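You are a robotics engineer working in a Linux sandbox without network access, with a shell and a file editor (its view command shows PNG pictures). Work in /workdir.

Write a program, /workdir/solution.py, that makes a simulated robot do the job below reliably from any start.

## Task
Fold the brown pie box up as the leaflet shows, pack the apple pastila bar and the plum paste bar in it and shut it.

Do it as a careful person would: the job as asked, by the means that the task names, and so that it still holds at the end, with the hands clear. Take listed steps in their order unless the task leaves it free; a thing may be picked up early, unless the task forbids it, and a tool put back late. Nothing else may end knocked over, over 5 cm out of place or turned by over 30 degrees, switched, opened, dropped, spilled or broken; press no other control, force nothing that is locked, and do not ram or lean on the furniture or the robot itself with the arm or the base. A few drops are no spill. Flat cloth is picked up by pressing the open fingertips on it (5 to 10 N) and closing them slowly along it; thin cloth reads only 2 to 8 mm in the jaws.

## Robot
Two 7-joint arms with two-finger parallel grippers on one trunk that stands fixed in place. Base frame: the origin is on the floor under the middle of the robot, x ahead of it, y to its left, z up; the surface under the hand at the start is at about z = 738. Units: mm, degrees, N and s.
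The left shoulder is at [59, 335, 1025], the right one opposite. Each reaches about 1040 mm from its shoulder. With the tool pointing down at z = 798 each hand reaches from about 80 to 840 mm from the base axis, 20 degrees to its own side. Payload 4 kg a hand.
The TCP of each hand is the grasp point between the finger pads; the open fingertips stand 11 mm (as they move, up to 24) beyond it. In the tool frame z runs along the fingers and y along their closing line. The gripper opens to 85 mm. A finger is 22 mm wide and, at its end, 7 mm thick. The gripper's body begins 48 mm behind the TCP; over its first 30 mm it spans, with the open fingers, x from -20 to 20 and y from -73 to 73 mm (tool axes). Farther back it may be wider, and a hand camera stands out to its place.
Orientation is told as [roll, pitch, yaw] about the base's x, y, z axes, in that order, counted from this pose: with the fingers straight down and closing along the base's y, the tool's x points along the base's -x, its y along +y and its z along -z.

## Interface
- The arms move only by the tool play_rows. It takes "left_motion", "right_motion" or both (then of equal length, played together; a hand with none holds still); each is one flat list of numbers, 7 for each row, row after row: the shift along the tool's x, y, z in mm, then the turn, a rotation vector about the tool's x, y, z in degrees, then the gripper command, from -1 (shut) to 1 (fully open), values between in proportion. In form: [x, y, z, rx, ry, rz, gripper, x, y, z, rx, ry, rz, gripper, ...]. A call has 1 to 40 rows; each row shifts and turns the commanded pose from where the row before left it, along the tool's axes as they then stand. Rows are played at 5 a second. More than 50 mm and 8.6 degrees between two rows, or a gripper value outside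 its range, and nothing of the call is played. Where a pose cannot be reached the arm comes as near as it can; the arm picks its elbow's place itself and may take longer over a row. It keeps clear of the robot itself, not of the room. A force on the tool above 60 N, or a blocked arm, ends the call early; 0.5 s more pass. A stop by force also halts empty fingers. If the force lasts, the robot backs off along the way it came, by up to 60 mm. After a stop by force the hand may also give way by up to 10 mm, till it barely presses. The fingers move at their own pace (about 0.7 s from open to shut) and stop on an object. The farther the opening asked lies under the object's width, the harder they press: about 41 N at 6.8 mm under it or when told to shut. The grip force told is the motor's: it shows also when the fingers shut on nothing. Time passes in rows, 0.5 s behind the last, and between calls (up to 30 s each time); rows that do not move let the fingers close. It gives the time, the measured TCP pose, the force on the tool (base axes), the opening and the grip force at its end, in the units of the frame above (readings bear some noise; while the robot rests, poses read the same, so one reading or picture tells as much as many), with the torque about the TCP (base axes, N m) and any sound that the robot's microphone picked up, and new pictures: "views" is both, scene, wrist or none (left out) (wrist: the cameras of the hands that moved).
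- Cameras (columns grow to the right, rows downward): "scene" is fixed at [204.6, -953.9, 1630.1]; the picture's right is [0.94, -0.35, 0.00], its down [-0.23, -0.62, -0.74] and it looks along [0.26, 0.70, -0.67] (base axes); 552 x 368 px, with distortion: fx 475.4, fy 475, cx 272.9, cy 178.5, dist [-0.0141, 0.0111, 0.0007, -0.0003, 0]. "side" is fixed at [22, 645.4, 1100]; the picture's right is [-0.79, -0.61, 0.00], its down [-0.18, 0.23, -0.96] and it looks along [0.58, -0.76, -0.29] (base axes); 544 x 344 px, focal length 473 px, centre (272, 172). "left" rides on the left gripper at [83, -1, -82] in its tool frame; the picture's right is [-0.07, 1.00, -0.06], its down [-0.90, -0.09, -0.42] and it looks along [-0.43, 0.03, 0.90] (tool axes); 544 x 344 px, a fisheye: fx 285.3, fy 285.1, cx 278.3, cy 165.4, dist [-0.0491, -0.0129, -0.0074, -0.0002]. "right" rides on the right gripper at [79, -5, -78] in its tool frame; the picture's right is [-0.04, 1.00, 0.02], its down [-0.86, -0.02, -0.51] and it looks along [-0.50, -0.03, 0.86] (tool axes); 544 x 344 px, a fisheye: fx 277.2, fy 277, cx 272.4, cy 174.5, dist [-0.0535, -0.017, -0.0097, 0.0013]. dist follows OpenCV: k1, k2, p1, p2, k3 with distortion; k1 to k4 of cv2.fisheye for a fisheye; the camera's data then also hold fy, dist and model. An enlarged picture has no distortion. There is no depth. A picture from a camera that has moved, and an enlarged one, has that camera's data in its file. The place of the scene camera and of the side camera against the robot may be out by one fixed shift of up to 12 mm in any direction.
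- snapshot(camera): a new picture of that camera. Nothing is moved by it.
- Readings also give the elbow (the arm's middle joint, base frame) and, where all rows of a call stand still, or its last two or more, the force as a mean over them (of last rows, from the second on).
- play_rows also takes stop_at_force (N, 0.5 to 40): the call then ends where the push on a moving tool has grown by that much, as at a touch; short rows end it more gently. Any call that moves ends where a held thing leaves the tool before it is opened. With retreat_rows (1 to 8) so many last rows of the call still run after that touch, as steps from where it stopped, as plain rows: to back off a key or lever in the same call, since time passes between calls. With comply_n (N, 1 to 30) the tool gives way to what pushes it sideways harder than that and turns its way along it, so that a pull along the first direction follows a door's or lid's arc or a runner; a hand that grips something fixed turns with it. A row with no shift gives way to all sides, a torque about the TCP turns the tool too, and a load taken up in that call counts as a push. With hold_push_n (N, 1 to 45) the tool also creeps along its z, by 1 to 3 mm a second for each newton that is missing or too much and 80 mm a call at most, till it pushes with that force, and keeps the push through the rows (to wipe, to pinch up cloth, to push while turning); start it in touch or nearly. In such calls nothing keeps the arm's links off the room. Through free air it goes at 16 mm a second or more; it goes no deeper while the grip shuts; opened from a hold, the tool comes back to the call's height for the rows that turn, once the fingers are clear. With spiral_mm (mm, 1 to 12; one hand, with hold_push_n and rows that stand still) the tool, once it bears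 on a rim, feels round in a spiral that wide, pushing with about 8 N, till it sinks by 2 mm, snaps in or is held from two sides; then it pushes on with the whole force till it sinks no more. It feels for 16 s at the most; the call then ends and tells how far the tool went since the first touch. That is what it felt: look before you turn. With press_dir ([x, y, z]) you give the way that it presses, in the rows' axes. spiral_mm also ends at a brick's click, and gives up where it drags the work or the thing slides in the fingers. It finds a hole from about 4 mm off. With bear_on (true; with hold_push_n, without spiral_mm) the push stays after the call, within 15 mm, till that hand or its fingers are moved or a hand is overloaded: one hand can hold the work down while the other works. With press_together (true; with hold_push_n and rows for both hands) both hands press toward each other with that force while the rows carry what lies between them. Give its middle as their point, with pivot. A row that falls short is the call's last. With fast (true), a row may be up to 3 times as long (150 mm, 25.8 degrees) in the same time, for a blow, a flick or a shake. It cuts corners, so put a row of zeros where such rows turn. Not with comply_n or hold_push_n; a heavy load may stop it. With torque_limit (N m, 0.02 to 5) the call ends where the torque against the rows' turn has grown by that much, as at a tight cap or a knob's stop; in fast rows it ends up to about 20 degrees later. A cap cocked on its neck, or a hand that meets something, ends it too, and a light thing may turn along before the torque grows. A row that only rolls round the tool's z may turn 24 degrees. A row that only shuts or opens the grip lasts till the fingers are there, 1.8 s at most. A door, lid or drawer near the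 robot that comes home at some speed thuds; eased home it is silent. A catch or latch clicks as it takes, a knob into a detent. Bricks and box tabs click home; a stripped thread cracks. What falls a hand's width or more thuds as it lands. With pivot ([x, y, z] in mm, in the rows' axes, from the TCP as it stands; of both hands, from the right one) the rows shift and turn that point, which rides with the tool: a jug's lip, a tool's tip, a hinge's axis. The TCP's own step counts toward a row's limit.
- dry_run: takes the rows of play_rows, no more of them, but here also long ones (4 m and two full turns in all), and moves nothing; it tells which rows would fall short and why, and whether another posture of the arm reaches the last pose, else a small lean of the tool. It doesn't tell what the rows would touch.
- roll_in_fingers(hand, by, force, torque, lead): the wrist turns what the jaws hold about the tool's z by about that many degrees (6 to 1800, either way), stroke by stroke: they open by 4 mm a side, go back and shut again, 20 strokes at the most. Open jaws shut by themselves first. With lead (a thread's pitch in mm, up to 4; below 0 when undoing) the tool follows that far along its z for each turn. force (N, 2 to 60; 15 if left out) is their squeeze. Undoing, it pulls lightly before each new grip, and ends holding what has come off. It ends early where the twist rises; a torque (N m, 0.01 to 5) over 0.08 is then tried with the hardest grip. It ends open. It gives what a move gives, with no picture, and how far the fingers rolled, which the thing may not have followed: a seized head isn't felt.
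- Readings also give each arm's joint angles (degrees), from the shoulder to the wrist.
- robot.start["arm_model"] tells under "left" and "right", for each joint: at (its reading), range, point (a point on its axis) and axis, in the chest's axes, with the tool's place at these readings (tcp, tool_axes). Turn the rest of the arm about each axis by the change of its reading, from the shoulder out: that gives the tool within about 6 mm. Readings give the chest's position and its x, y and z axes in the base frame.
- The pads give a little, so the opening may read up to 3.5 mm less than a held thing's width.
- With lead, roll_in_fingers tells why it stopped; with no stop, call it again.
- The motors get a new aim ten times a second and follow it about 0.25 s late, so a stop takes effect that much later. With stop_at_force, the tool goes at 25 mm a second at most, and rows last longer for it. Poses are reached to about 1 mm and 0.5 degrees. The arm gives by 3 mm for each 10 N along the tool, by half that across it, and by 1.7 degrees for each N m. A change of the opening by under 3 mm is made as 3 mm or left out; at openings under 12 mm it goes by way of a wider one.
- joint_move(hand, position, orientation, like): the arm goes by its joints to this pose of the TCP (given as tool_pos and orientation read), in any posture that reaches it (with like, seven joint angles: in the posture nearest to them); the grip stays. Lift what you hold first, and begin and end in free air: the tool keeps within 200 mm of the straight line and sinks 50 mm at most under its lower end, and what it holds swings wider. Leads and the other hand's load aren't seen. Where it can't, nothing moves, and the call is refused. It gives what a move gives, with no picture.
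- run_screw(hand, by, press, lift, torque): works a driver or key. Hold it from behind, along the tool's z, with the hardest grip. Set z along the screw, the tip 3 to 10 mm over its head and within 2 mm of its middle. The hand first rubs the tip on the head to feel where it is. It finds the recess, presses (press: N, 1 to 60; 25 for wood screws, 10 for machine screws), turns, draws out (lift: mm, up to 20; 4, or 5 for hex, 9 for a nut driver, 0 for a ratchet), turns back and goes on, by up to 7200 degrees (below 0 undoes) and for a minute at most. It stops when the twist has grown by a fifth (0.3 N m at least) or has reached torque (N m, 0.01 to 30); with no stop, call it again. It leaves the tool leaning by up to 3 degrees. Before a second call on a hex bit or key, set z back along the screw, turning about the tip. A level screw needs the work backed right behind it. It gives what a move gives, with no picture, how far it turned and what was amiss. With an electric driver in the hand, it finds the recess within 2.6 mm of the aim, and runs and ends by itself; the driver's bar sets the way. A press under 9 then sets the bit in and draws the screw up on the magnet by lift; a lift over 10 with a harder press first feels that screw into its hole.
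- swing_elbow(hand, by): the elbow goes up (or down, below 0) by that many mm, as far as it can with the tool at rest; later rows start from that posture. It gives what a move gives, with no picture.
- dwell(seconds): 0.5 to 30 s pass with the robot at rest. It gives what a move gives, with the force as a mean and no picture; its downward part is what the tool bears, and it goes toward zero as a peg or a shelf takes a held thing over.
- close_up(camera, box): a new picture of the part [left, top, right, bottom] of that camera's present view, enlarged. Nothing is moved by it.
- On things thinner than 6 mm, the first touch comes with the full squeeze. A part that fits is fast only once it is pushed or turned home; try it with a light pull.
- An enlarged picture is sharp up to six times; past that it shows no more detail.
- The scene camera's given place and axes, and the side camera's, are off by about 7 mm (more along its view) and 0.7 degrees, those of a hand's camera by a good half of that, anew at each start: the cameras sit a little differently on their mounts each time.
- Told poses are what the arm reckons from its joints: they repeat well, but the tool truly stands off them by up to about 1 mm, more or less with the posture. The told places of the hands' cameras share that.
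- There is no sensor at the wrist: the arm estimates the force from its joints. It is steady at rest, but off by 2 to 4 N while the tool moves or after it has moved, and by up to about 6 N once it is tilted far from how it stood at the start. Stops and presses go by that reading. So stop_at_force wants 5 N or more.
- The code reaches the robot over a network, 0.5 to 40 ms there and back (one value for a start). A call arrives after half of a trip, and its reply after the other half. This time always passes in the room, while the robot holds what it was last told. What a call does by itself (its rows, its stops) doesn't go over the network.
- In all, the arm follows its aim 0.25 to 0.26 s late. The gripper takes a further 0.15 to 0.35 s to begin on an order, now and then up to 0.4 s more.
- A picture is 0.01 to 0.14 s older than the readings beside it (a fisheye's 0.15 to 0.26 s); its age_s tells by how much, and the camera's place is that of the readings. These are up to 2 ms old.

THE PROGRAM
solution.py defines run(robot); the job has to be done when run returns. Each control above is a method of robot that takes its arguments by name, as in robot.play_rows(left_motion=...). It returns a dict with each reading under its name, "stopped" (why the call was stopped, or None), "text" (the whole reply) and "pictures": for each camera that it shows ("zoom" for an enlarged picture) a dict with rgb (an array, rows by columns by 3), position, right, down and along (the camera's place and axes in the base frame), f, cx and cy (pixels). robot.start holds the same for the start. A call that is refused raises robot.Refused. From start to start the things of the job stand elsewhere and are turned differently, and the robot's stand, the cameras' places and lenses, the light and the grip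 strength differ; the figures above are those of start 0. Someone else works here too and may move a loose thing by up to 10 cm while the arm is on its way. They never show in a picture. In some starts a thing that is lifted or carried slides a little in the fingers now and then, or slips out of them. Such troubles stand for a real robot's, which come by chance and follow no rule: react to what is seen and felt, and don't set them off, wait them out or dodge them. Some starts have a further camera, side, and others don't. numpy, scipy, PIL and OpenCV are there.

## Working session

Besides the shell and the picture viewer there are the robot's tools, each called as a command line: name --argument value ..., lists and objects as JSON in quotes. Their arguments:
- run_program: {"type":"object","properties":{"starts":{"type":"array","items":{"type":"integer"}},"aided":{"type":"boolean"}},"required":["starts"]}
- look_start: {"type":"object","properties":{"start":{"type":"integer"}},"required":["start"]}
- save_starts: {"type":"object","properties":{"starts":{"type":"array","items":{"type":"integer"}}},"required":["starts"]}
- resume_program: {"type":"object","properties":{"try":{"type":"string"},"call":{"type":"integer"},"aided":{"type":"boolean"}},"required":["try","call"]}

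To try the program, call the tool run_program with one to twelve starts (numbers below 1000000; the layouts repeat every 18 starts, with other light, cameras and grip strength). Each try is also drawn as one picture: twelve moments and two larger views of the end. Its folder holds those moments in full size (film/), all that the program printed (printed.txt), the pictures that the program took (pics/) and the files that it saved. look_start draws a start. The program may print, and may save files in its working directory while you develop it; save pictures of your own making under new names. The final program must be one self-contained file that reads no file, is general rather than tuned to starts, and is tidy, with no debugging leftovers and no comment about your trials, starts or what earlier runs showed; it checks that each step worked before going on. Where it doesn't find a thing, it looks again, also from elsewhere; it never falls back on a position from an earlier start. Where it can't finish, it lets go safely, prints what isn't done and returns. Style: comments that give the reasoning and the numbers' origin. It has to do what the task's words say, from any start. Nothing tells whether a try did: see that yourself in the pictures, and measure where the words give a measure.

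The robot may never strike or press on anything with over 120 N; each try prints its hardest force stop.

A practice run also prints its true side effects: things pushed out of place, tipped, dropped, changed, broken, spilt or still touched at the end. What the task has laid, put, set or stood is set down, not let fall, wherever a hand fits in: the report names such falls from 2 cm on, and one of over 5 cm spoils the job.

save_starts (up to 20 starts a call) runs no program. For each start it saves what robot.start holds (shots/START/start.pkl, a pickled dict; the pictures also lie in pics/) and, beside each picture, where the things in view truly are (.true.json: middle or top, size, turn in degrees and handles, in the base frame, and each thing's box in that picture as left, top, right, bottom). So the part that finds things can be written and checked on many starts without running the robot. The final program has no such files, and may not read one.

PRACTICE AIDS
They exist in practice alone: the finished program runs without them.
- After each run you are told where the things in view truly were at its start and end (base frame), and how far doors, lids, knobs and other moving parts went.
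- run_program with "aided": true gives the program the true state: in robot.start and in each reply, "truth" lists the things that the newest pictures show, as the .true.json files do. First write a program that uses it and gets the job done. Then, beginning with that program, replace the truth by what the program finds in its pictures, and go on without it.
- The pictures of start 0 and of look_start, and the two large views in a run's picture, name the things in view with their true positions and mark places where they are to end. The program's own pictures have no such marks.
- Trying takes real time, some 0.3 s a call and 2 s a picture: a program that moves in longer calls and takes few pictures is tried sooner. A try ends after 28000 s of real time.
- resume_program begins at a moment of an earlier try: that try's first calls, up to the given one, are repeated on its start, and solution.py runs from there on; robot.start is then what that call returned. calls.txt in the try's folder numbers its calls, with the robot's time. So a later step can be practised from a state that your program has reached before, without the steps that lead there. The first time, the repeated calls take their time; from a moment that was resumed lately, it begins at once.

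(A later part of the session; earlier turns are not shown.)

```bash
cd /workdir && sed -n 1,400p src/c_job.py
```

```text
# ---------------------------------------------------------------------------- the job

EYE = vec(80, 0, -80)  # a hand's camera in its tool frame
PARKED = {"left": (430, 380, 1030), "right": (430, -480, 1030)}  # base frame
# The left hand works far from its shoulder; leaning toward the robot gives it reach.
UPRIGHT = tool(180, -12)
TILT = 28  # tipping the tray forward by this much makes room for a hand under the lid


def backward(angle):
    """The direction of a panel of the back wall's chain that is raised by this angle."""
    return vec(0, -cos(angle), sin(angle))


def forward(angle):
    """The direction of a panel of the front wall's chain that is raised by this angle."""
    return vec(0, cos(angle), sin(angle))


class Job(Arms):
    def __init__(self, robot):
        super().__init__(robot)
        self.mounts = {hand: np.zeros(6) for hand in HANDS}
        self.blank = self.table = self.board = None
        self.carrying = False

    # ------------------------------------------------------------------------ looking

    def view_from(self, hand, *waypoints, **options):
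        self.move(hand, *waypoints, views="wrist", **options)
        return View(self.reply["pictures"][hand], hand, self.mounts[hand])

    def look(self, hand, eye, axes):
        """A picture taken with the hand's camera at `eye`; the tool's axes are the base's."""
        axes = self.frame.axes.T @ axes
        waypoint = vec(*eye) - axes @ EYE, axes, self.opening[hand] if self.carrying else 85
        return self.view_from(hand, self.within_reach(hand, waypoint))

    def park(self, hand):
        self.move(hand, (self.frame.from_base(PARKED[hand]), self.frame.axes.T @ tool(180), 85))

    def match(self, view, lines):
        """Moves the frame to where a picture shows the box's lines; says whether it shows them."""
        def refit(frame):
            return [fit([view], lambda: lines, frame, spans=spans)
                    for spans in ((4, 2.5), (12, 6, 3, 2.5))]

        fits = refit(self.frame)
        if max(share for _, _, share in fits) < 0.75:  # someone may have moved it
            table = self.frame.origin[2]
            plan = Plan(self.frame.origin, (320, 520), table + lines[0][5], 3)
            yaws = self.frame.yaw + np.arange(-44, 45, 2)
            for _, (x, y, yaw) in search(view, plan, [lines], yaws, 4):
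                fits += refit(Frame(x, y, table, yaw))
        frame, _, share = max(fits, key=lambda result: result[2])
        if share > 0.5:
            self.frame = frame
        return share > 0.5

    def locate(self, hand, lines, eye):
        """Finds the box again, looking from up to three places; gives the picture that shows it."""
        for shift in (0, 0, 0), (-40, 30 * SIGN[hand], 80), (40, 0, 140):
            view = self.look(hand, vec(*eye) + shift, self.frame.axes @ tool(180, -18))
            if self.match(view, lines):
                return view
        raise Unfinished("the box can't be found again")

    def locate_lid(self):
        self.locate("right", self.blank.lines("lid"), (10, -self.blank.front - 70, 300))

    def survey(self):
        """Finds the blank, its sizes, the table's height and the room around it."""
        self.unwind("left", (vec(*PARKED["left"]), tool(180), 85))
        self.unwind("right", (vec(440, -300, 1100), tool(180), 85))
        for eye in (550, -220, 1280), (540, -30, 1280), (500, -400, 1280), (640, -200, 1230):
            views = [self.look("right", eye, tool(180, -24))]
            frame, sizes, share = find_blank(views[0], 738)
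            if share > 0.5:
                break
        else:
            raise Unfinished("the flat box can't be found")
        # Pictures with the cameras turned different ways tell how they sit on their mounts.
        self.frame = frame
        views += [self.look("right", (0, -50, 330), tool(270, 0, -15)),
                  self.look("right", (0, 0, 330), tool(100, 0, 15)),
                  self.look("right", (0, -60, 390), frame.axes @ tool(180, -17))]
        self.park("right")
        views += [self.look("left", (0, 120, 330), tool(260)),
                  self.look("left", (0, 60, 300), frame.axes @ tool(180, -20)),
                  self.look("left", (0, 70, 230), tool(110, -8, 22))]
        self.park("left")
        self.move("right", tip((0, 0, 200), tool(180), 0), tip((0, 0, 35), tool(180), 0))
        frame = frame.moved(z=self.feel("right", 60) - 3)
        self.move("right", self.shifted("right", (0, 0, 80)))
        frame, sizes, _ = fit(views[3:4], blank_lines, frame, sizes, (14, 8, 4))
        frame, sizes, share = fit(views, blank_lines, frame, sizes, (14, 10, 6, 4, 2.5, 2.5), True)
        if share < 0.6:
            raise Unfinished("the pictures of the flat box don't agree")
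        self.frame, self.blank = frame, Blank(*sizes)
        self.table = Table(views, frame, self.blank)
        self.board = frame.origin + (30, 370, 0)  # where the search for the bars begins

    # ------------------------------------------------------------------------ the tray

    def place_blank(self):
        """Slides the blank to where both hands can work round it, and pins it there."""
        blank, outer = self.blank, self.blank.side + self.blank.height + 15
        spots = rim_spots(blank.footprint(0), 12, -25)
        # The fingers that lift the walls come down on the table beside them.
        fingers = [(outer, -22, 28, 0), (-outer, -22, 28, 8), (0, blank.front_end + 15, 28, 8)]
        wrists = [("right", blank.side + 55, blank.front + 35, 410), ("right", outer, -22, 433),
                  ("right", -outer, -22, 333), ("left", -70, blank.front, 400),
                  ("left", 20, blank.front_end + 145, 365)]
        goal = self.table.best_place(self.frame, spots + fingers, wrists, (540, -210, -12))
        for slack in 1, 1, 1, 2, 3, 4:
            self.locate("right", blank.lines("front", "sides", "lid"), (10, -60, 340))
            if self.frame.near(goal, 10 * slack, 3.5 * slack):
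                self.park("right")
                if self.pin_with_left((0, blank.front - 33)):
                    return
                self.park("left")
                continue
            self.slide_blank(self.table.way(self.frame, goal, spots))
        raise Unfinished("the flat box can't be slid into reach")

    def slide_blank(self, way):
        """Rubber holds card better than the table does, so two fingers take the blank along."""
        def finger(hand, z):
            """Each hand leans toward its shoulder, and so stands on a corner of its fingertips."""
            y = SIGN[hand] * self.blank.front + (20 if hand == "left" else -130)
            lean = way[len(way) // 2].from_base(SHOULDER[hand])[:2] - (0, y)
            axes = tool(180, *lean * (22 if hand == "left" else 12) / np.linalg.norm(lean))
            return tip((0, y, z + abs(axes[2, :2]) @ (8, 5)), axes, 0)

        for hand in "right", "left":
            self.move(hand, finger(hand, 90), finger(hand, 8))
        # These depths bend each arm as far as about 10 N do.
        pressed = {"left": finger("left", -4), "right": finger("right", -1)}
        self.follow({hand: self.route(hand, [pressed[hand]], 3)
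                     + [self.carried(pressed[hand], frame) for frame in way] for hand in HANDS})
        self.frame = way[-1]
        self.follow({hand: self.route(hand, [finger(hand, 90)], 10) for hand in HANDS})
        self.park("left")

    def carried(self, waypoint, frame):
        """Where a hand that holds the box must go to bring the box to `frame`."""
        position, axes, opening = waypoint
        return (self.frame.from_base(frame.to_base(position)),
                about_z(frame.yaw - self.frame.yaw) @ axes, opening)

    def pin_with_left(self, spot):
        """Pins the card, leaning out of the right hand's way; lets go if it isn't on the spot."""
        self.hold("left", spot, tool(180, 0, 30))
        self.locate_lid()
        if np.linalg.norm(self.tip_at("left")[:2] - spot) < 14 and self.force("left")[2] > 25:
            return True
        self.release("left")
        return False

    def lift_edge(self, hand, crease, outward, length, axes, angle):
        """Starts a flat panel's crease; says whether the panel came along.

        The shut fingers stand on the table and push on the panel's cut edge, toward the crease.
        Friction then carries the edge up with them as they swing about the crease.
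        """
        crease, outward = vec(*crease), vec(*outward)
        back = (0, -7 * np.sign(outward @ axes[:, 1]))

        def at(out, z):
            return tip(crease + outward * out + (0, 0, z), axes, 0, back)

        def reached():
            point = self.tip_at(hand, back) - crease
            return point @ outward, point[2]

        self.move(hand, at(length + 9, 100), at(length + 9, 9))
        self.stroke(hand, at(length + 9, -2), step=3, rest=1)
        table = reached()[1]
        self.stroke(hand, at(length - 8, table - 2), step=3, rest=1)
        radius = reached()[0]
        swing = [at(length - 8 + radius * (cos(a) - 1), table + radius * sin(a))
                 for a in (0, 0, *range(0, angle + 1, 3))]
        self.follow({hand: swing}, hold_push_n=11, press_dir=(-outward @ axes).tolist())
        out, z = reached()
        self.move(hand, at(length + 14, table + 22), step=6)
        return np.hypot(out, z - table) > length - 8

    def fold_side(self, side):
        """Folds a side wall (-1 the near one) right over, so that it springs back to upright."""
        height, axes = self.blank.height, tool(90)
        crease = vec(side * self.blank.side, self.blank.front - 105, 0)

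        def at(out, z):
            return tip(crease + (side * out, 0, z), axes, 0, (0, 7 * side))

        def behind(*angles):
            return [at((height - 12) * cos(a) + 1.5 * sin(a),
                       (height - 12) * sin(a) + 1.5 * (1 - cos(a))) for a in angles]

        for _ in range(3):
            if self.lift_edge("right", crease, (side, 0, 0), height, axes, 36):
                break
            self.move("right", self.shifted("right", (0, 0, 80)))
            self.locate_lid()
        else:
            raise Unfinished("a side wall can't be lifted")
        # The edge now stands clear of the table, and the step on a finger's back takes it higher.
        self.stroke("right", at(height + 6, 2), at(height - 6, 2),
                    *[at(height * cos(a) - 5, height * sin(a) - 7) for a in range(10, 61, 5)])
        self.stroke("right", at(height + 9, 20), at(height + 9, 3), at(height - 2, 3),
                    at(0.69 * height, 0.34 * height), at(0.38 * height, 0.59 * height),
                    at(6, height - 16), *behind(*range(100, 151, 10)))
        # From 140 degrees on the ears bear on the table and bend back, which takes force.
        self.follow({"right": behind(154, 158, 162, 165, *[168] * 9)}, hold_push_n=30)
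        folded = self.tip_at("right")[2] > 8
        self.move("right", *behind(160, 140, 120, 100, 80), at(25, 100), step=10)
        if not folded:
            raise Unfinished("a side wall slipped from the finger")
        self.locate_lid()

    def fold_ear(self, side, end):
        """Pinches an ear of an upright side wall (end 1 is the front) and turns it inward."""
        height, way = self.blank.height, side * end
        up = vec(side * sin(4), 0, cos(4))
        foot = vec(side * self.blank.side, end * self.blank.ear_crease, 1.5)

        def at(angle, z, opening):
            swing = turn(up, way * angle)
            return tip(foot + up * z + swing @ (0, 40 * end, 0),
                       swing @ tool(180 - 90 * way, 4 * side), opening)

        low, high = height - 28, height + 30
        # Folding the side wall has left the ear bent outward by 20 to 40 degrees.
        for first in -26, -50, 5:
            self.move("right", at(first, high, 60))
            self.stroke("right", at(first, low, 60), step=15)
            self.follow({"right": [at(first, low, opening) for opening in (40, 24, 12, 0, 0, 0)]})
            if self.width("right") > 1.2:
                break
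            self.stroke("right", at(first, low, 30), at(first, high, 30), step=15)
        else:
            raise Unfinished("an ear can't be pinched")
        angles = [*steps(first, 150, 25), *[150] * 26, *steps(150, 90, 8)]
        self.follow({"right": [at(angle, low, 0) for angle in angles]})
        held = self.width("right") > 1.2
        self.jaws("right", 28)
        self.move("right", at(90, high, 28), step=15)
        if not held:
            raise Unfinished("an ear slipped from the fingers")

    def fold_sides(self):
        for side in -1, 1:
            self.fold_side(side)

    def fold_ears(self):
        for side in 1, -1:
            self.fold_ear(side, -1)
        # The front ears swing through the place where the left hand holds the floor.
        self.release("left")
        for _ in range(3):
            self.locate_lid()
            if self.pin_with_left((20, self.blank.front_end - 20)):
                break
        else:
            raise Unfinished("the box can't be held down")
        for side in -1, 1:
            self.fold_ear(side, 1)

    def raise_front(self):
        """Creases the top of the front wall, and then its foot, while the right hand holds."""
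        front, height = self.blank.front, self.blank.height
        self.hold("right", (0, 52 - front), tool(90, 0, -27))
        self.release("left")
        crease, lines = vec(0, front + height + 3.5, 0), self.blank.lines("front")
        for _ in range(3):
            self.locate("left", lines, (20, front + height + 20, 230))
            if self.lift_edge("left", crease, (0, 1, 0), height + 0.5, UPRIGHT, 45):
                break
        else:
            raise Unfinished("the inner wall can't be lifted")

        def pad(out, z, axes=tool(180, -12, 10), opening=70):
            return tip(crease + (0, out, z), axes, opening, (0, -opening / 2))

        def pinch(angle, opening):
            point = (0, front, 0.62 * height) + height * forward(angle) + 7 * forward(45 + angle / 2)
            return tip(point, UPRIGHT, opening)

        # The outer finger's pad scoops the inner wall up till it stands between the jaws.
        self.move("left", pad(height + 10, 30))
        self.stroke("left", pad(height + 10, 1.5), step=10)
        self.stroke("left", *[pad((height - 3) * cos(a), 1.5 + (height - 1) * (sin(a) - sin(8)))
                              for a in range(8, 60, 5)],
                    pad(14, 0.72 * height), pad(4, 0.72 * height), step=5)
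        self.stroke("left", *[pad(4, 0.72 * height, UPRIGHT, opening) for opening in range(66, 0, -9)],
                    pinch(0, 0), step=20, rest=3)
        if not 1.2 < self.width("left") < 6:
            raise Unfinished("the inner wall can't be pinched")
        self.stroke("left", *[pinch(angle, 0) for angle in range(5, 61, 5)], rest=20)
        self.stroke("left", *[pinch(angle, 0) for angle in range(55, 34, -5)])
        self.jaws("left", 50)
        self.move("left", self.shifted("left", (0, 10, 55)), step=15)

    def roll_inner_wall(self):
        """Rolls the inner wall over the front ears; ends with all three layers pinched."""
        height = self.blank.height
        # The hand works toward the near end of the wall, to leave the far end to the other one.
        foot = vec(42 - self.blank.side, self.blank.front, 0)

        def inner_finger(point, lean, opening):
            return tip(foot + point, tool(180, -20, lean), opening, (0, opening / 2))

        def rolled(wall, roll, lean):
            """The inner finger bears on the inner wall; late on, the outer one backs the front."""
            point = ((0, 0, 3.5) + height * forward(wall) + 7 * forward(wall + roll / 2)
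                     + (height - 16) * forward(wall + roll) + 1.5 * forward(wall + roll - 90))
            span = (point @ forward(wall + 90) + 2.5) / cos(lean + wall - 90)
            return inner_finger(point, lean, span if roll > 110 else 70)

        self.move("left", inner_finger((0, 1.9 * height, 2.2 * height), 10, 70),
                  inner_finger((0, 1.9 * height, 1.2 * height), 10, 70), step=15)
        self.stroke("left", *[rolled(*state) for state in (
            (45, 35, 10), (70, 50, 15), (78, 80, 25), (80, 105, 25), (82, 120, 22), (85, 135, 14),
            (88, 150, 6), (90, 158, 0))], step=4)
        # The tabs now scrape over the floor. They jam if pushed down, so the hand pulls up a little.
        for opening, rise in (13, 1), (8, 1), (0, 1), (0, 3), (0, 6), (0, 9):
            z = self.tip_at("left")[2] + rise
            self.stroke("left", tip(foot + (0, -3.5, z), tool(180, -20), opening), rest=3)
            if self.width("left") < 11:
                break
        if not 8 < self.width("left") < 11:  # three layers of card
            raise Unfinished("the inner wall doesn't lie against the ears")

    def lock_tabs(self):
        """The left hand keeps the tabs over their slots while the right one presses them home."""
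        blank = self.blank
        self.stroke("left", self.measured("left"))
        self.release("right", 90)
        spot, axes = (blank.side - 22, blank.front - 5), tool(90, 8, -30)
        self.move("right", tip((spot[0], spot[1] - 50, blank.height + 45), axes, 0),
                  tip((*spot, blank.height + 12), axes, 0, (7, 0)))
        # A hard pinch would hold the inner wall up by friction.
        self.jaws("left", self.width("left") - 0.8)
        for force in 32, 45, 45:
            self.press("right", force, 12)
            if self.heard.count("click") >= 2:
                break
            self.jaws("left", self.jaws("left", 0) - 0.8)
        else:
            raise Unfinished("the inner wall's tabs haven't clicked home")
        # The slots hold the tabs now, so the jaws can let the wall sink its last millimetre.
        self.jaws("left", 14)
        self.press("right", 28, 8)
        self.jaws("left", 0)
        self.release("right", 25)
        self.move("right", self.shifted("right", (0, -120, 30)))

    # ------------------------------------------------------------------------ the lid

    def lid_point(self, wall, lid, along):
        """A point in the lid's middle plane, with the back wall and the lid folded so far."""
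        return (vec(0, -self.blank.front, 1.5) + self.blank.height * backward(wall)
                + along * backward(wall + lid))

    def tipped(self, waypoint, angle):
        """A waypoint that goes with the tray as that tips about its front edge."""
        edge, swing = vec(0, self.blank.front + 1.5, 0), about_x(-angle)
        return edge + swing @ (waypoint[0] - edge), swing @ waypoint[1], waypoint[2]

    def wing_grip(self, side, wall, angle, opening, away=0):
        """The jaws astride a wing, coming along its crease from the lid's free end."""
        swing = turn(backward(wall), side * angle)
        crease = self.lid_point(wall, 0, self.blank.lid - 42 + away)
        return tip(crease + (side * self.blank.wing_crease, 0, 0) + swing @ (side * 27, 0, 0),
                   swing @ about_x(90 - wall) @ tool(180), opening)

    def flap_grip(self, wall, angle, opening, away=0):
        point = (self.lid_point(wall, 0, self.blank.lid)
                 + (self.blank.flap - 24 + away) * backward(wall + angle))
        return tip(point, about_x(90 - wall - angle) @ tool(180), opening)

    def lid_push(self, wall, lid, part, into=0, tilt=0):
        """The shut fingers on the lid's outer face, `part` of its length from its crease."""
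        angle = wall + lid
        point = self.lid_point(wall, lid, part * self.blank.lid) + (into - 1.5) * backward(angle + 90)
        point[1] += np.clip(lid / 25, 0, 2)  # keeps the back wall pressed against the ears
        return tip(point, about_x(max(104 - angle, 35 + tilt)) @ tool(270), 0,
                   (11 if angle + tilt < 145 else -11, 0))

    def place_tray(self):
        """Slides the tray, held by its front wall, to where the lid has room."""
        blank, grip = self.blank, self.commanded("left")
        spots = rim_spots([(blank.side + 3, blank.back_end, blank.front + 3), blank.footprint(0)[2]],
                          30, 0)
        wrists = [("right", 0, blank.back_end - 230, 400), ("left", -70, blank.front - 110, 400)]
        goal = self.table.best_place(self.frame, spots + [(0, blank.front + 50, 45, 0)], wrists,
                                     (540, -130, -14))
        self.stroke("left", *[self.carried(grip, frame)
```

```bash
cd /workdir && sed -n 400,780p src/c_job.py
```

```text
        self.stroke("left", *[self.carried(grip, frame)
                              for frame in self.table.way(self.frame, goal, spots)], step=12, rest=2)
        self.frame = goal
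        self.locate_lid()

    def crease_lid(self):
        """Creases the back wall, the wings and the flap while the left hand holds the tray."""
        blank, grip = self.blank, self.commanded("left")
        down = np.linspace(TILT, 0, 12)
        sag = 34  # where the creased back wall stays under the lid's weight

        def both(tilts, waypoints):
            self.follow({"left": [self.tipped(grip, tilt) for tilt in tilts],
                         "right": [self.tipped(*pair) for pair in zip(waypoints, tilts)]})

        def tipped_wing(*state):
            return self.tipped(self.wing_grip(*state), TILT)

        def pinch(place, away, what):
            self.move("right", place(85, away), step=25)
            self.stroke("right", place(85, 0), step=25)
            self.follow({"right": [place(opening, 0) for opening in (60, 30, 0, 0, 0)]})
            if not 1.2 < self.width("right") < 6:
                raise Unfinished(what + " can't be pinched")

        self.move("right", tip((-110, blank.back_end - 35, 260), tool(180, 0, -62), 85))
        self.follow({"left": [self.tipped(grip, tilt) for tilt in down[::-1]]})
        pinch(lambda *jaws: tipped_wing(-1, -3, 0, *jaws), 110, "the lid")
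        both(down, [self.wing_grip(-1, TILT - tilt, 0, 0) for tilt in down])
        self.follow({"right": [self.wing_grip(-1, wall, 0, 0) for wall in steps(TILT, 88, 12)]})
        both(down[::-1], [self.wing_grip(-1, wall, 0, 0) for wall in np.linspace(88, sag, 12)])
        for side in -1, 1:
            if side == 1:
                pinch(lambda *jaws: tipped_wing(1, sag, 0, *jaws), 110, "a wing")
            self.follow({"right": [tipped_wing(side, sag, angle, 0) for angle in
                                   (*steps(0, 102, 14), *[102] * 18, *steps(102, 56, 7))]})
            self.jaws("right", 40)
            self.move("right", tipped_wing(side, sag, 56, 40, 110), step=25)
        # The flap is left half creased: springing against the front wall, it holds the lid shut.
        pinch(lambda *jaws: self.tipped(self.flap_grip(sag, 0, *jaws), TILT), 45, "the flap")
        states = steps((TILT, sag, 0), (0, 1, 100), 20)
        both(states[:, 0], [self.flap_grip(wall, angle, 0) for _, wall, angle in states])
        self.follow({"right": [self.flap_grip(1, angle, 0)
                               for angle in (*[100] * 12, *steps(100, 55, 7))]})
        self.jaws("right", 24)
        self.move("right", self.flap_grip(1, 55, 24, 70), step=20)

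    def square_wing(self, side):
        """Lays a wing flat on the lid, from where it springs back to square."""
        crease = self.lid_point(0, 0, 78) + (side * self.blank.wing_crease, 0, 0)
        radius, give = self.blank.wing - 12, 17  # the lid swings aside by `give` under the push

        def pad(out, z):
            return tip(crease + (side * out, 0, z), tool(90), 36, (0, -18 * side))

        def arc(*angles):
            return [pad(radius * cos(a) - give, radius * sin(a)) for a in angles]

        self.move("right", pad(radius + 10, 85))
        self.stroke("right", pad(radius + 10, radius - 5), step=15)
        self.stroke("right", pad(radius - 8, radius - 5), pad(4, radius),
                    *arc(90, 110, 130, 150, 170), pad(-radius - give, -1), step=5, rest=6)
        self.stroke("right", *arc(150, 120), pad(0, radius), pad(16, radius), step=8)
        self.move("right", pad(16, 85))

    def square_wings(self):
        """Folds both wings till their upper edges are seen to stand over their creases."""
        for x in 0, -25:
            for side in 1, -1:
                self.square_wing(side)
            eye = self.lid_point(0, 0, 70) + (x, 0, 240)
            view = self.look("right", eye, self.frame.axes @ tool(180, -18))
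            if fit([view], self.blank.wing_edges, self.frame, spans=(8, 4, 2.5))[2] > 0.6:
                return
        raise Unfinished("the wings don't stand up")

    def raise_back(self):
        """Creases the back wall for good and leaves the lid leaning open."""
        blank, grip = self.blank, self.commanded("left")
        down = np.linspace(TILT, 0, 12)
        position, axes, _ = under = self.tipped(self.lid_push(-2, 0, 0.46, -14, TILT), TILT)
        self.move("right", tip((-40, blank.back_end - 10, 130), tool(180, -10, -35), 0),
                  (position - (0.54 * blank.lid + blank.flap + 8) * axes[:, 2], axes, 0))
        self.follow({"left": [self.tipped(grip, tilt) for tilt in down[::-1]]})
        self.stroke("right", under, self.tipped(self.lid_push(0, 0, 0.46, 0, TILT), TILT), step=20)
        self.follow({"left": [self.tipped(grip, tilt) for tilt in down], "right": [
            self.tipped(self.lid_push(1.2 * (TILT - tilt), 0.3 * (TILT - tilt), 0.46, 0, tilt), tilt)
            for tilt in down]})
        states = [*steps((1.2 * TILT, 0.3 * TILT, 0.46), (90, 22, 0.48), 16), *[(90, 22, 0.48)] * 24,
                  *steps((90, 22, 0.48), (24, 4, 0.48), 16)]
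        self.follow({"right": [self.lid_push(*state) for state in states]})
        # The wall springs back to about 40 degrees, which shows the print on the lid's outside.
        lid = [self.lid_point(40, 7, blank.lid / 2 + along) for along in range(-60, 60)]
        face = self.frame.to_base(np.array(lid)[:, None] + [(x, 0, 0) for x in range(-60, 60)])
        if find_apple(self.view_from("right", self.behind_lid()), face) is None:
            raise Unfinished("the back wall doesn't stay up")
        self.jaws("left", 30)
        self.move("left", self.shifted("left", (0, 0, 90)), step=20)

    def behind_lid(self):
        position, axes, opening = self.lid_push(24, 4, 0.48)
        return position + 150 * backward(30), axes, opening

    def locate_tray(self):
        return self.locate("left", self.blank.rim(), (0, 20, 270))

    # ------------------------------------------------------------------------ the bars

    def sight(self, name, view):
        """The Bar of that name, if the picture shows it.

        Of its two ways round, that one is taken whose X points away from the left shoulder.
        """
        clues = view, BARS[name], self.frame.origin[2]
        bar = find_label(*clues) or find_wrapper(*clues)
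        if bar is None:
            return None
        out = bar.origin - SHOULDER["left"]
        middle = (np.degrees(np.arctan2(out[1], out[0])) * 3 + self.frame.yaw) / 4
        return Bar(bar.origin, (bar.yaw - middle + 90) % 180 + middle - 90, bar.up, bar.width)

    def seek(self, name, bar=None):
        """Looks round for a bar, unless it has been sighted, and then at it from close by."""
        board = self.frame.from_base(self.board)
        eyes = [board + (*shift, 380) for shift in ((0, 0), (150, 0), (-130, 0), (0, 200), (0, -150))]
        for eye in eyes + [vec(20, 60, 330)] + eyes[:1]:
            bar = bar or self.sight(name, self.look("left", eye, tool(180, -24)))
            if bar:
                eye = self.frame.from_base(bar.to_base((0, 0, 110) + UPRIGHT @ EYE))
                bar = self.sight(name, self.look("left", eye, bar.axes @ UPRIGHT))
            if bar:
                return bar
        raise Unfinished(f"the {name} can't be found")

    def leans(self, bar):
        """How far the left hand must lean along a bar, and at need across it, to get at it."""
        x, y, _ = self.frame.from_base(bar.origin) - (0, self.blank.front - 3, 0)
        if abs(x) < self.blank.side + 20 and abs(y) < 62:  # the knuckles would meet the front wall
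            return -12, 18 * np.sign(y * cos(bar.yaw - self.frame.yaw))
        shoulder = bar.from_base(SHOULDER["left"])
        for along, across in (12, 0), (22, 0), (22, 3), (22, 6), (25, 10), (28, 15):
            leans = -along, across * np.sign(shoulder[1])
            if np.linalg.norm((0, 0, 70) - WRIST * tool(180, *leans)[:, 2] - shoulder) < 718:
                break
        return leans

    def astride(self, place, leans, rise, opening):
        """The jaws across a bar whose top is at `place`, their tips `rise` over it."""
        axes = about_z(place.yaw - self.frame.yaw) @ tool(180, *leans)
        point = self.frame.from_base(place.origin) + (0, 0, rise)
        return tip(point, axes, BAR_WIDTH)[0], axes, opening

    def grip_gently(self, width):
        """Closes on a bar with 3 to 5 N; gives the opening that does so, or None.

        Jaws that are stopped well over a millimetre short of their aim squeeze with 20 N, which
        dents the paste. They make no change under 3 mm, so each step starts from wider.
        """
        for opening in np.arange(width + 1, width - 4, -0.4):
            self.follow({"left": [self.shifted("left", opening=width + 6.2)] * 4
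                         + [self.shifted("left", opening=opening)] * 6})
            if self.grip("left") >= (1.5 if self.width("left") - opening > 1.25 else 3.2):
                return opening
        return None

    def level_bar(self, bar):
        """Draws a fallen bar that leans on something downhill, till it lies flat."""
        def at(way, rise):
            place = bar.moved(y=way * np.sign(bar.up @ bar.axes[:, 1]))
            return self.astride(place, self.leans(bar), rise, bar.width + 20)

        self.move("left", at(-4, 60), at(-4, 15))
        if self.lower("left", at(-4, -11)):
            self.lower("left", at(38, -11))
        self.move("left", self.shifted("left", (0, 0, 60)), step=15)

    def pick_bar(self, name, bar, leans):
        """Grips a bar if it still lies there; gives the opening that holds it, or None."""
        def at(rise, play):
            return self.astride(place, leans, rise, bar.width + play)

        place = bar
        place = self.sight(name, self.view_from("left", at(70, 12), at(25, 12)))
        if not (place and place.near(bar, 8, 4)):
            return None
        # Only the thin fingertips fit beside the other bar with room to spare. They centre
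        # the bar before the fingers go deeper.
        if not self.lower("left", at(-4.5, 12)):
            return None
        if leans[1]:
            # Jaws that lean across the bar meet only its edges. They swing upright while
            # they draw it to where they can stand so.
            self.lower("left", at(-11, 8))
            place = place.moved(y=np.clip(WRIST * sin(leans[1]), -40, 40))
            leans = leans[0], 0
            self.stroke("left", at(-11, 8), step=4)
        self.jaws("left", bar.width + 3)
        self.lower("left", at(-14, 3))
        return self.grip_gently(bar.width)

    def lay_bar(self, bar, lean, opening, y):
        """Carries the gripped bar low over the front wall; says whether it was set down."""
        def at(y, z):
            """The bar across the tray's middle line, with its underside at the height z."""
            return self.astride(self.frame.moved(y=y, z=z + bar.height), (lean, 0), -14, opening)

        def raised(z):
            return vec(*start[:2], at(0, z)[0][2]), axes, opening

        def held():
            return self.grip("left") > 1

        start, axes, _ = self.commanded("left")
        before_wall, low, high = self.blank.front + 50, 40, self.blank.height + 14
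        if start[1] > before_wall + 20:
            way = [raised(low), at(before_wall, low), at(before_wall - 15, high)]
        else:
            way = [raised(high)]
        view = self.view_from("left", *way, at(y, high), step=20)
        if not held():
            return False
        if fit([view], self.blank.rim, self.frame, spans=(4, 2.5))[2] < 0.45:
            self.locate_tray()  # it has been moved
            self.move("left", at(y, high), step=20)
        # The bar may have slid down in the jaws, and then meets the floor early.
        self.stroke("left", at(y, 19), step=12)
        self.lower("left", at(y, 3.5), 5)
        return held()

    def lies_well(self, bar, y):
        """Whether a bar lies level across the tray, from Y = y on, and out of the wings' way."""
        spot = self.frame.from_base(bar.origin)
        return (abs(spot[0]) < max(4, self.blank.wing_crease - 7 - BAR_LENGTH / 2)
                and y - 7 < spot[1] < self.blank.front and abs(spot[2] - 3 - bar.height) < 9
                and abs(sin(bar.yaw - self.frame.yaw)) < sin(7) and bar.up[2] > cos(12))

    def pack(self, name, y):
        """Lays a bar across the tray at Y = y. One that slips out is sought and taken anew."""
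        self.locate_tray()
        bar = None
        for _ in range(8):
            bar = self.seek(name, bar)
            if abs(bar.up @ bar.axes[:, 1]) > sin(12):
                self.level_bar(bar)
                continue
            leans = self.leans(bar)
            opening = self.pick_bar(name, bar, leans)
            self.carrying = opening is not None
            slipped = self.carrying and not self.lay_bar(bar, leans[0], opening, y)
            self.carrying = False
            self.jaws("left", max(bar.width + 4, self.opening["left"]))
            self.move("left", self.within_reach("left", self.shifted("left", (0, 0, 70))), step=15)
            bar = self.sight(name, self.locate_tray())
            if bar and not slipped and self.lies_well(bar, y):
                return
        raise Unfinished(f"the {name} can't be laid in the box")

    def pack_apple_bar(self):
        """The knuckles don't fit next to the front wall, so this bar is pushed there."""
        front = self.blank.front
        self.pack("apple pastila bar", front - 72)

        def behind_bar(y, z):
            return tip((0, y - BAR_WIDTH / 2, z), tool(270, -8), 40, (11, 0))

        self.move("left", behind_bar(front - 81, 90))
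        self.stroke("left", behind_bar(front - 81, 12), step=15)
        self.stroke("left", behind_bar(front - 38, 12), behind_bar(front - 46, 12), step=4)
        self.move("left", behind_bar(front - 46, 100), step=20)

    def pack_plum_bar(self):
        front = self.blank.front
        self.pack("plum paste bar", min(front - 100, -20))

    # ------------------------------------------------------------------------ shutting

    def shut(self):
        """The right hand pushes the lid over while the left one tucks the flap in."""
        blank, front = self.blank, self.blank.front
        self.locate_tray()
        fence, horn = tool(90, 0, 55), tool(90, -12, 8)
        # The back wall is stiffer than the light tray's hold on the table: fence the tray in.
        self.move("left", tip((0, front + 40, 100), fence, 60),
                  tip((0, front + 14, 0.6 * blank.height), fence, 60, (11, 0)))
        self.stroke("left", tip((0, front + 3, 0.6 * blank.height), fence, 60, (11, 0)))
        # At these angles of the lid, the flap's edge is 20 mm over the rim and 16 mm under it.
        ajar, entered = np.degrees(np.arccos((blank.flap + vec(20, -16)) / blank.lid))

        def push(wall, lid, into=0):
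            return self.lid_push(wall, lid, np.interp(lid, (10, 60, 90), (0.46, 0.52, 0.6)), into)

        def flap_edge(lid, angle):
            return (self.lid_point(90, lid, blank.lid) + (0, 2, 0)
                    + blank.flap * backward(90 + lid + angle) + 1.5 * backward(lid + angle))

        def tuck(point):
            return tip(point, horn, 24, (11, 0))

        self.move("right", self.behind_lid(), self.lid_push(24, 4, 0.48))
        # The back wall has to stand before the lid bends far, or the wings meet the back ears.
        self.stroke("right", *[push(*state) for state in (
            (45, 10), (65, 15), (90, 25), (90, 45), (90, ajar))], step=5)
        self.move("left", tip((0, front + 60, 50), fence, 24),
                  tuck(flap_edge(ajar, 40) + (0, 20, -18)), step=20)
        self.stroke("left", *[tuck(flap_edge(ajar, angle) + (0, -2.5, -18))
                              for angle in steps(30, 102, 7)], step=4)
        z, lids = flap_edge(ajar, 102)[2] - 18, steps(ajar, entered, 10)
        self.follow({"left": [tuck((0, min(flap_edge(lid, 102)[1], front - 11), z)) for lid in lids],
                     "right": [push(90, lid) for lid in lids]})
        self.move("left", tuck((0, front + 5, z + 5)), tuck((0, front + 60, z + 30)), step=8)
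        self.stroke("right", push(90, 82), step=3)
        # Held down for some seconds, the lid's crease loses most of its spring.
        for depth in 1.5, 3, 4.5:
            self.stroke("right", push(90, 90), push(90, 90, depth), step=3, rest=30)
            self.move("right", push(90, 90, -5), push(90, 90, -150), step=10)
            self.park("right")
            self.robot.dwell(seconds=3)
            gap = self.lid_gap()
            self.park("left")
            if gap < 4:
                return
            self.move("right", push(90, 90, -150), push(90, 90, -min(gap, 80) - 15))
        raise Unfinished("the lid doesn't stay down")

    def lid_gap(self):
        """How far the lid's middle stands over the rim, by the parallax of its red apple."""
        views = [self.look("left", (-20, y, 270), self.frame.axes @ tool(180, -22))
                 for y in (0, 130)]
        top = self.frame.origin[2] + self.blank.height + 3
        lid = Plan(self.frame.origin, (60, 60), top, 1)
        apples = [find_apple(view, lid.points) for view in views]
        if any(apple is None for apple in apples):
            return np.inf
        eyes = [view.pose()[0] for view in views]
        rays = np.subtract(apples, eyes)
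        parts = np.linalg.lstsq(np.c_[rays[0], -rays[1]], eyes[1] - eyes[0], rcond=None)[0]
        return (eyes[0] + parts[0] * rays[0])[2] - top

    def let_go(self):
        """Frees both hands from whatever they hold, and lifts them clear."""
        for hand in reversed(HANDS):
            try:
                if hand in self.bearing:
                    self.release(hand)
                if hand == "left" and self.carrying:
                    self.lower(hand, self.shifted(hand, (0, 0, 8 - self.tip_at(hand)[2])), 5)
                self.jaws(hand, min(85, self.width(hand) + 10))
                self.move(hand, self.shifted(hand, -60 * self.commanded(hand)[1][:, 2]), step=15)
            except (Unfinished, self.robot.Refused) as trouble:
                print(f"The {hand} hand can't be lifted clear: {trouble}")


STEPS = [(Job.survey, "find the flat box"), (Job.place_blank, "hold it down"),
         (Job.fold_sides, "fold the side walls"), (Job.fold_ears, "fold the ears"),
         (Job.raise_front, "raise the front wall"), (Job.roll_inner_wall, "roll the inner wall"),
         (Job.lock_tabs, "lock its tabs"),
         (Job.place_tray, "make room for the lid"), (Job.crease_lid, "crease the lid"),
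         (Job.square_wings, "fold the wings"), (Job.raise_back, "raise the back wall"),
         (Job.pack_apple_bar, "pack the apple pastila bar"),
         (Job.pack_plum_bar, "pack the plum paste bar"), (Job.shut, "shut the box")]


def run(robot):
    job = Job(robot)
    for index, (step, _) in enumerate(STEPS):
        try:
            step(job)
        except (Unfinished, robot.Refused) as trouble:
            job.let_go()
            print(f"Stopped: {trouble}. Not done:", ", ".join(name for _, name in STEPS[index:]))
            return
    print("The box is folded, packed and shut.")
```

```bash
cd /workdir && cat dev/t_log.py && cat dev/build.py && ls dev && ls runs | tail -30
```

```text
# ---- development wrapper: logs the truth, hides it from the job
import pickle,sys,zlib,base64,time,traceback
FROM=None; UNTIL=None; STATE=None
_SH={'right side':'ns','left side':'fs','right front ear':'nfe','left front ear':'ffe','right back ear':'nbe','left back ear':'fbe','front wall':'fw','wall top':'wt','inner wall':'iw','back wall':'bw','lid':'lid','right lid wing':'nw','left lid wing':'fwg','lid flap':'flap'}
_f=lambda v:'['+' '.join(f'{x:.0f}' for x in v)+']'
def LOG(*a):
    with open('log.txt','a') as f: print(*a,file=f)
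class Spy:
    def __init__(s,r):
        s.r=r; s.Refused=r.Refused; s.T={}; s.n=0; s.shown={}; s.pos={}; s.job=None; s.start=s.note(r.start); s.peak=0
    def note(s,r):
        r=dict(r)
        for t in r.pop('truth',None) or []: s.T[t['name']]=t
        return r
    def angles(s): return {v:s.T['brown pie box '+k]['now'] for k,v in _SH.items() if 'brown pie box '+k in s.T}
    def __getattr__(s,name):
        def call(**kw):
            r=s.note(getattr(s.r,name)(**kw)); s.n+=1; j=s.job; fr=sys._getframe(1)
            while fr.f_code.co_name in('play','follow','stroke','move','jaws','look','view_from','both'): fr=fr.f_back
            o=f"{s.n} {fr.f_code.co_name}+{fr.f_lineno-fr.f_code.co_firstlineno}"; old=j.reply; j.reply=r
            for h in HANDS:
                if h+'_motion' in kw: o+=f" | {h[0]} p{_f(j.tip_at(h))} e{_f(j.measured(h)[0]-j.commanded(h)[0])} F{_f(j.force(h))} g{j.width(h):.1f}/{j.grip(h):.0f}"
            j.reply=old; o+=' |'
            for k,a in s.angles().items():
                if abs(a-s.shown.get(k,0))>1.5: o+=f' {k}={a:.0f}'; s.shown[k]=a
            for k,t in s.T.items():
                if k.startswith('brown pie box '): continue
                p=np.r_[j.frame.from_base(t['centre']),(t.get('yaw',0)-j.frame.yaw+90)%180-90,t.get('tilt',0)]; key=p if k[0]=='b' else np.r_[t['centre'],t.get('yaw',0)]
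                if k in s.pos and abs(key-s.pos[k]).max()>1.6: o+=f' {k[:5]}{_f(p)}'; s.pos[k]=key
                s.pos.setdefault(k,key)
            extra=[l[:110] for l in r['text'].split('\n') if l and not l.startswith(('clock','left_','right_','chest','right joints','left joints','stops so far')) and 'as much as was asked' not in l]
            LOG(o,*extra); return r
        return call
_fit=fit
def fit(*a,**k):
    r=_fit(*a,**k); LOG('   fit',np.round(r[0].origin,1),round(r[0].yaw,1),np.round(r[1],1),round(r[2],2)); return r
_look=Job.view_from; VIEWS=[]
def view_from(self,*a,**k):
    v=_look(self,*a,**k); p=dict(self.reply['pictures'][v.hand]); p['rgb']=cv2.imencode('.png',p['rgb'])[1]
    VIEWS.append(dict(p=p,hand=v.hand,n=self.robot.n,step=self.robot.step,mount=v.mount,frame=(*self.frame.origin,self.frame.yaw),T=dict(self.robot.T),blank=self.blank and (2*self.blank.side,2*self.blank.front,self.blank.height))); return v
Job.view_from=view_from
def _pack(x):
    if isinstance(x,(Frame,Blank,Table,Plan)): return ('@',type(x).__name__,{k:_pack(v.astype(np.int16) if k=='distance' else v) for k,v in vars(x).items() if k!='points'})
    return x
def _unpack(x):
    if isinstance(x,tuple) and len(x)==3 and isinstance(x[0],str) and x[0]=='@':
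        o=object.__new__(globals()[x[1]]); vars(o).update({k:_unpack(v.astype(float) if k=='distance' else v) for k,v in x[2].items()}); return o
    return x
def run(robot):
    spy=Spy(robot); job=spy.job=Job(spy); states={}; names=[s.__name__ for s,_ in STEPS]; shown={}; out=[]
    if STATE:
        spy.n,st=pickle.loads(zlib.decompress(base64.b64decode(STATE))); vars(job).update({k:_unpack(v) for k,v in st.items()})
    try:
        for name in names[names.index(FROM or names[0]):names.index(UNTIL or names[-1])+1]:
            states[name]=(spy.n,pickle.loads(pickle.dumps({k:_pack(v) for k,v in vars(job).items() if k not in('robot','reply')}))); spy.step=name
            LOG('==',name); getattr(job,name)()
            if name=='survey': out.append(f'WLH{_f([2*job.blank.side,2*job.blank.front,job.blank.height])}')
            if name in('place_blank','place_tray'): out.append('@'+_f([*job.frame.origin[:2],job.frame.yaw]))
            ch={k:a for k,a in spy.angles().items() if abs(a-shown.get(k,0))>3}; shown.update(ch)
            if ch: out.append(' '.join(f'{k}{a:.0f}' for k,a in ch.items()))
        out.append('DONE')
    except (Unfinished,robot.Refused) as e: out.append(f'FAILED {name} call {spy.n}: {e}')
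    except Exception: out.append(traceback.format_exc()[-700:])
    print('; '.join(out)); pickle.dump(states,open('states.pkl','wb')); pickle.dump(VIEWS,open('views.pkl','wb'))
_gap=Job.lid_gap
def lid_gap(self):
    g=_gap(self); LOG('   gap',g); print('gap',round(g,1),end='; '); return g
Job.lid_gap=lid_gap
DROPS={}
_lay=Job.lay_bar
def lay_bar(self,bar,lean,opening,y):
    d=DROPS.get(self.robot.step)
    if not d: return _lay(self,bar,lean,opening,y)
    dy,z=d.pop(0); z=z or self.blank.height+14; s,ax,_=self.commanded('left')
    w=self.astride(self.frame.moved(y=self.blank.front+dy,z=z+bar.height),(lean,0),-14,opening)
    self.move('left',(vec(*s[:2],w[0][2]),ax,opening),w,step=20); self.jaws('left',bar.width+4); LOG('DROP',dy,z); return False
Job.lay_bar=lay_bar
import sys,glob
s=''.join(open(f).read() for f in sorted(glob.glob('/workdir/src/*.py')))
for t in sys.argv[1:]: s+='\n'+(open(t).read() if t.endswith('.py') else t+'\n')
open('/workdir/solution.py','w').write(s)
build.py
cam.py
ed.py
kin.py
lib0.py
lib1.py
lib2.py
mk.py
resume.py
sA.py
sB.py
sC.py
sD.py
sE.py
sF.py
sG.py
sL.py
s_close1.py
s_front1.py
s_lid1.py
s_roll1.py
t_log.py
t_survey.py
t_wing.py
055_start4
055_start5
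055_start6
055_start7
056_start6
057_start6
058_start19
058_start20
058_start22
058_start25
058_start3
058_start8
059_start10
059_start11
059_start12
059_start13
059_start14
059_start15
059_start16
059_start17
059_start19
059_start8
060_start16
061_start14
062_start14
063_start13
064_start14
065_start13
066_start14
067_start14
```

```bash
cd /workdir && python3 dev/build.py && awk 'length>100{print FILENAME": "FNR": "length}' src/*.py; python3 -m pyflakes solution.py 2>&1 | head; cat dev/ed.py
```

```text
src/b_vision.py: 434: 104
src/c_job.py: 288: 101
src/c_job.py: 297: 103
src/c_job.py: 327: 101
src/c_job.py: 387: 102
src/c_job.py: 395: 101
src/c_job.py: 401: 101
src/c_job.py: 486: 101
src/c_job.py: 488: 101
src/c_job.py: 524: 102
src/c_job.py: 707: 101
python3.13: No module named pyflakes
import glob
def rep(old,new):
    hits=[f for f in glob.glob('/workdir/src/*.py') if old in open(f).read()]
    assert len(hits)==1,(hits,old); s=open(hits[0]).read(); assert s.count(old)==1,(s.count(old),old)
    open(hits[0],'w').write(s.replace(old,new))
def between(a,b,new):
    """replaces from the start of a up to (not including) b"""
    f,=[f for f in glob.glob('/workdir/src/*.py') if a in open(f).read()]; s=open(f).read(); assert s.count(a)==1,a
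    i=s.index(a); j=s.index(b,i) if b else len(s); open(f,'w').write(s[:i]+new+s[j:])
```

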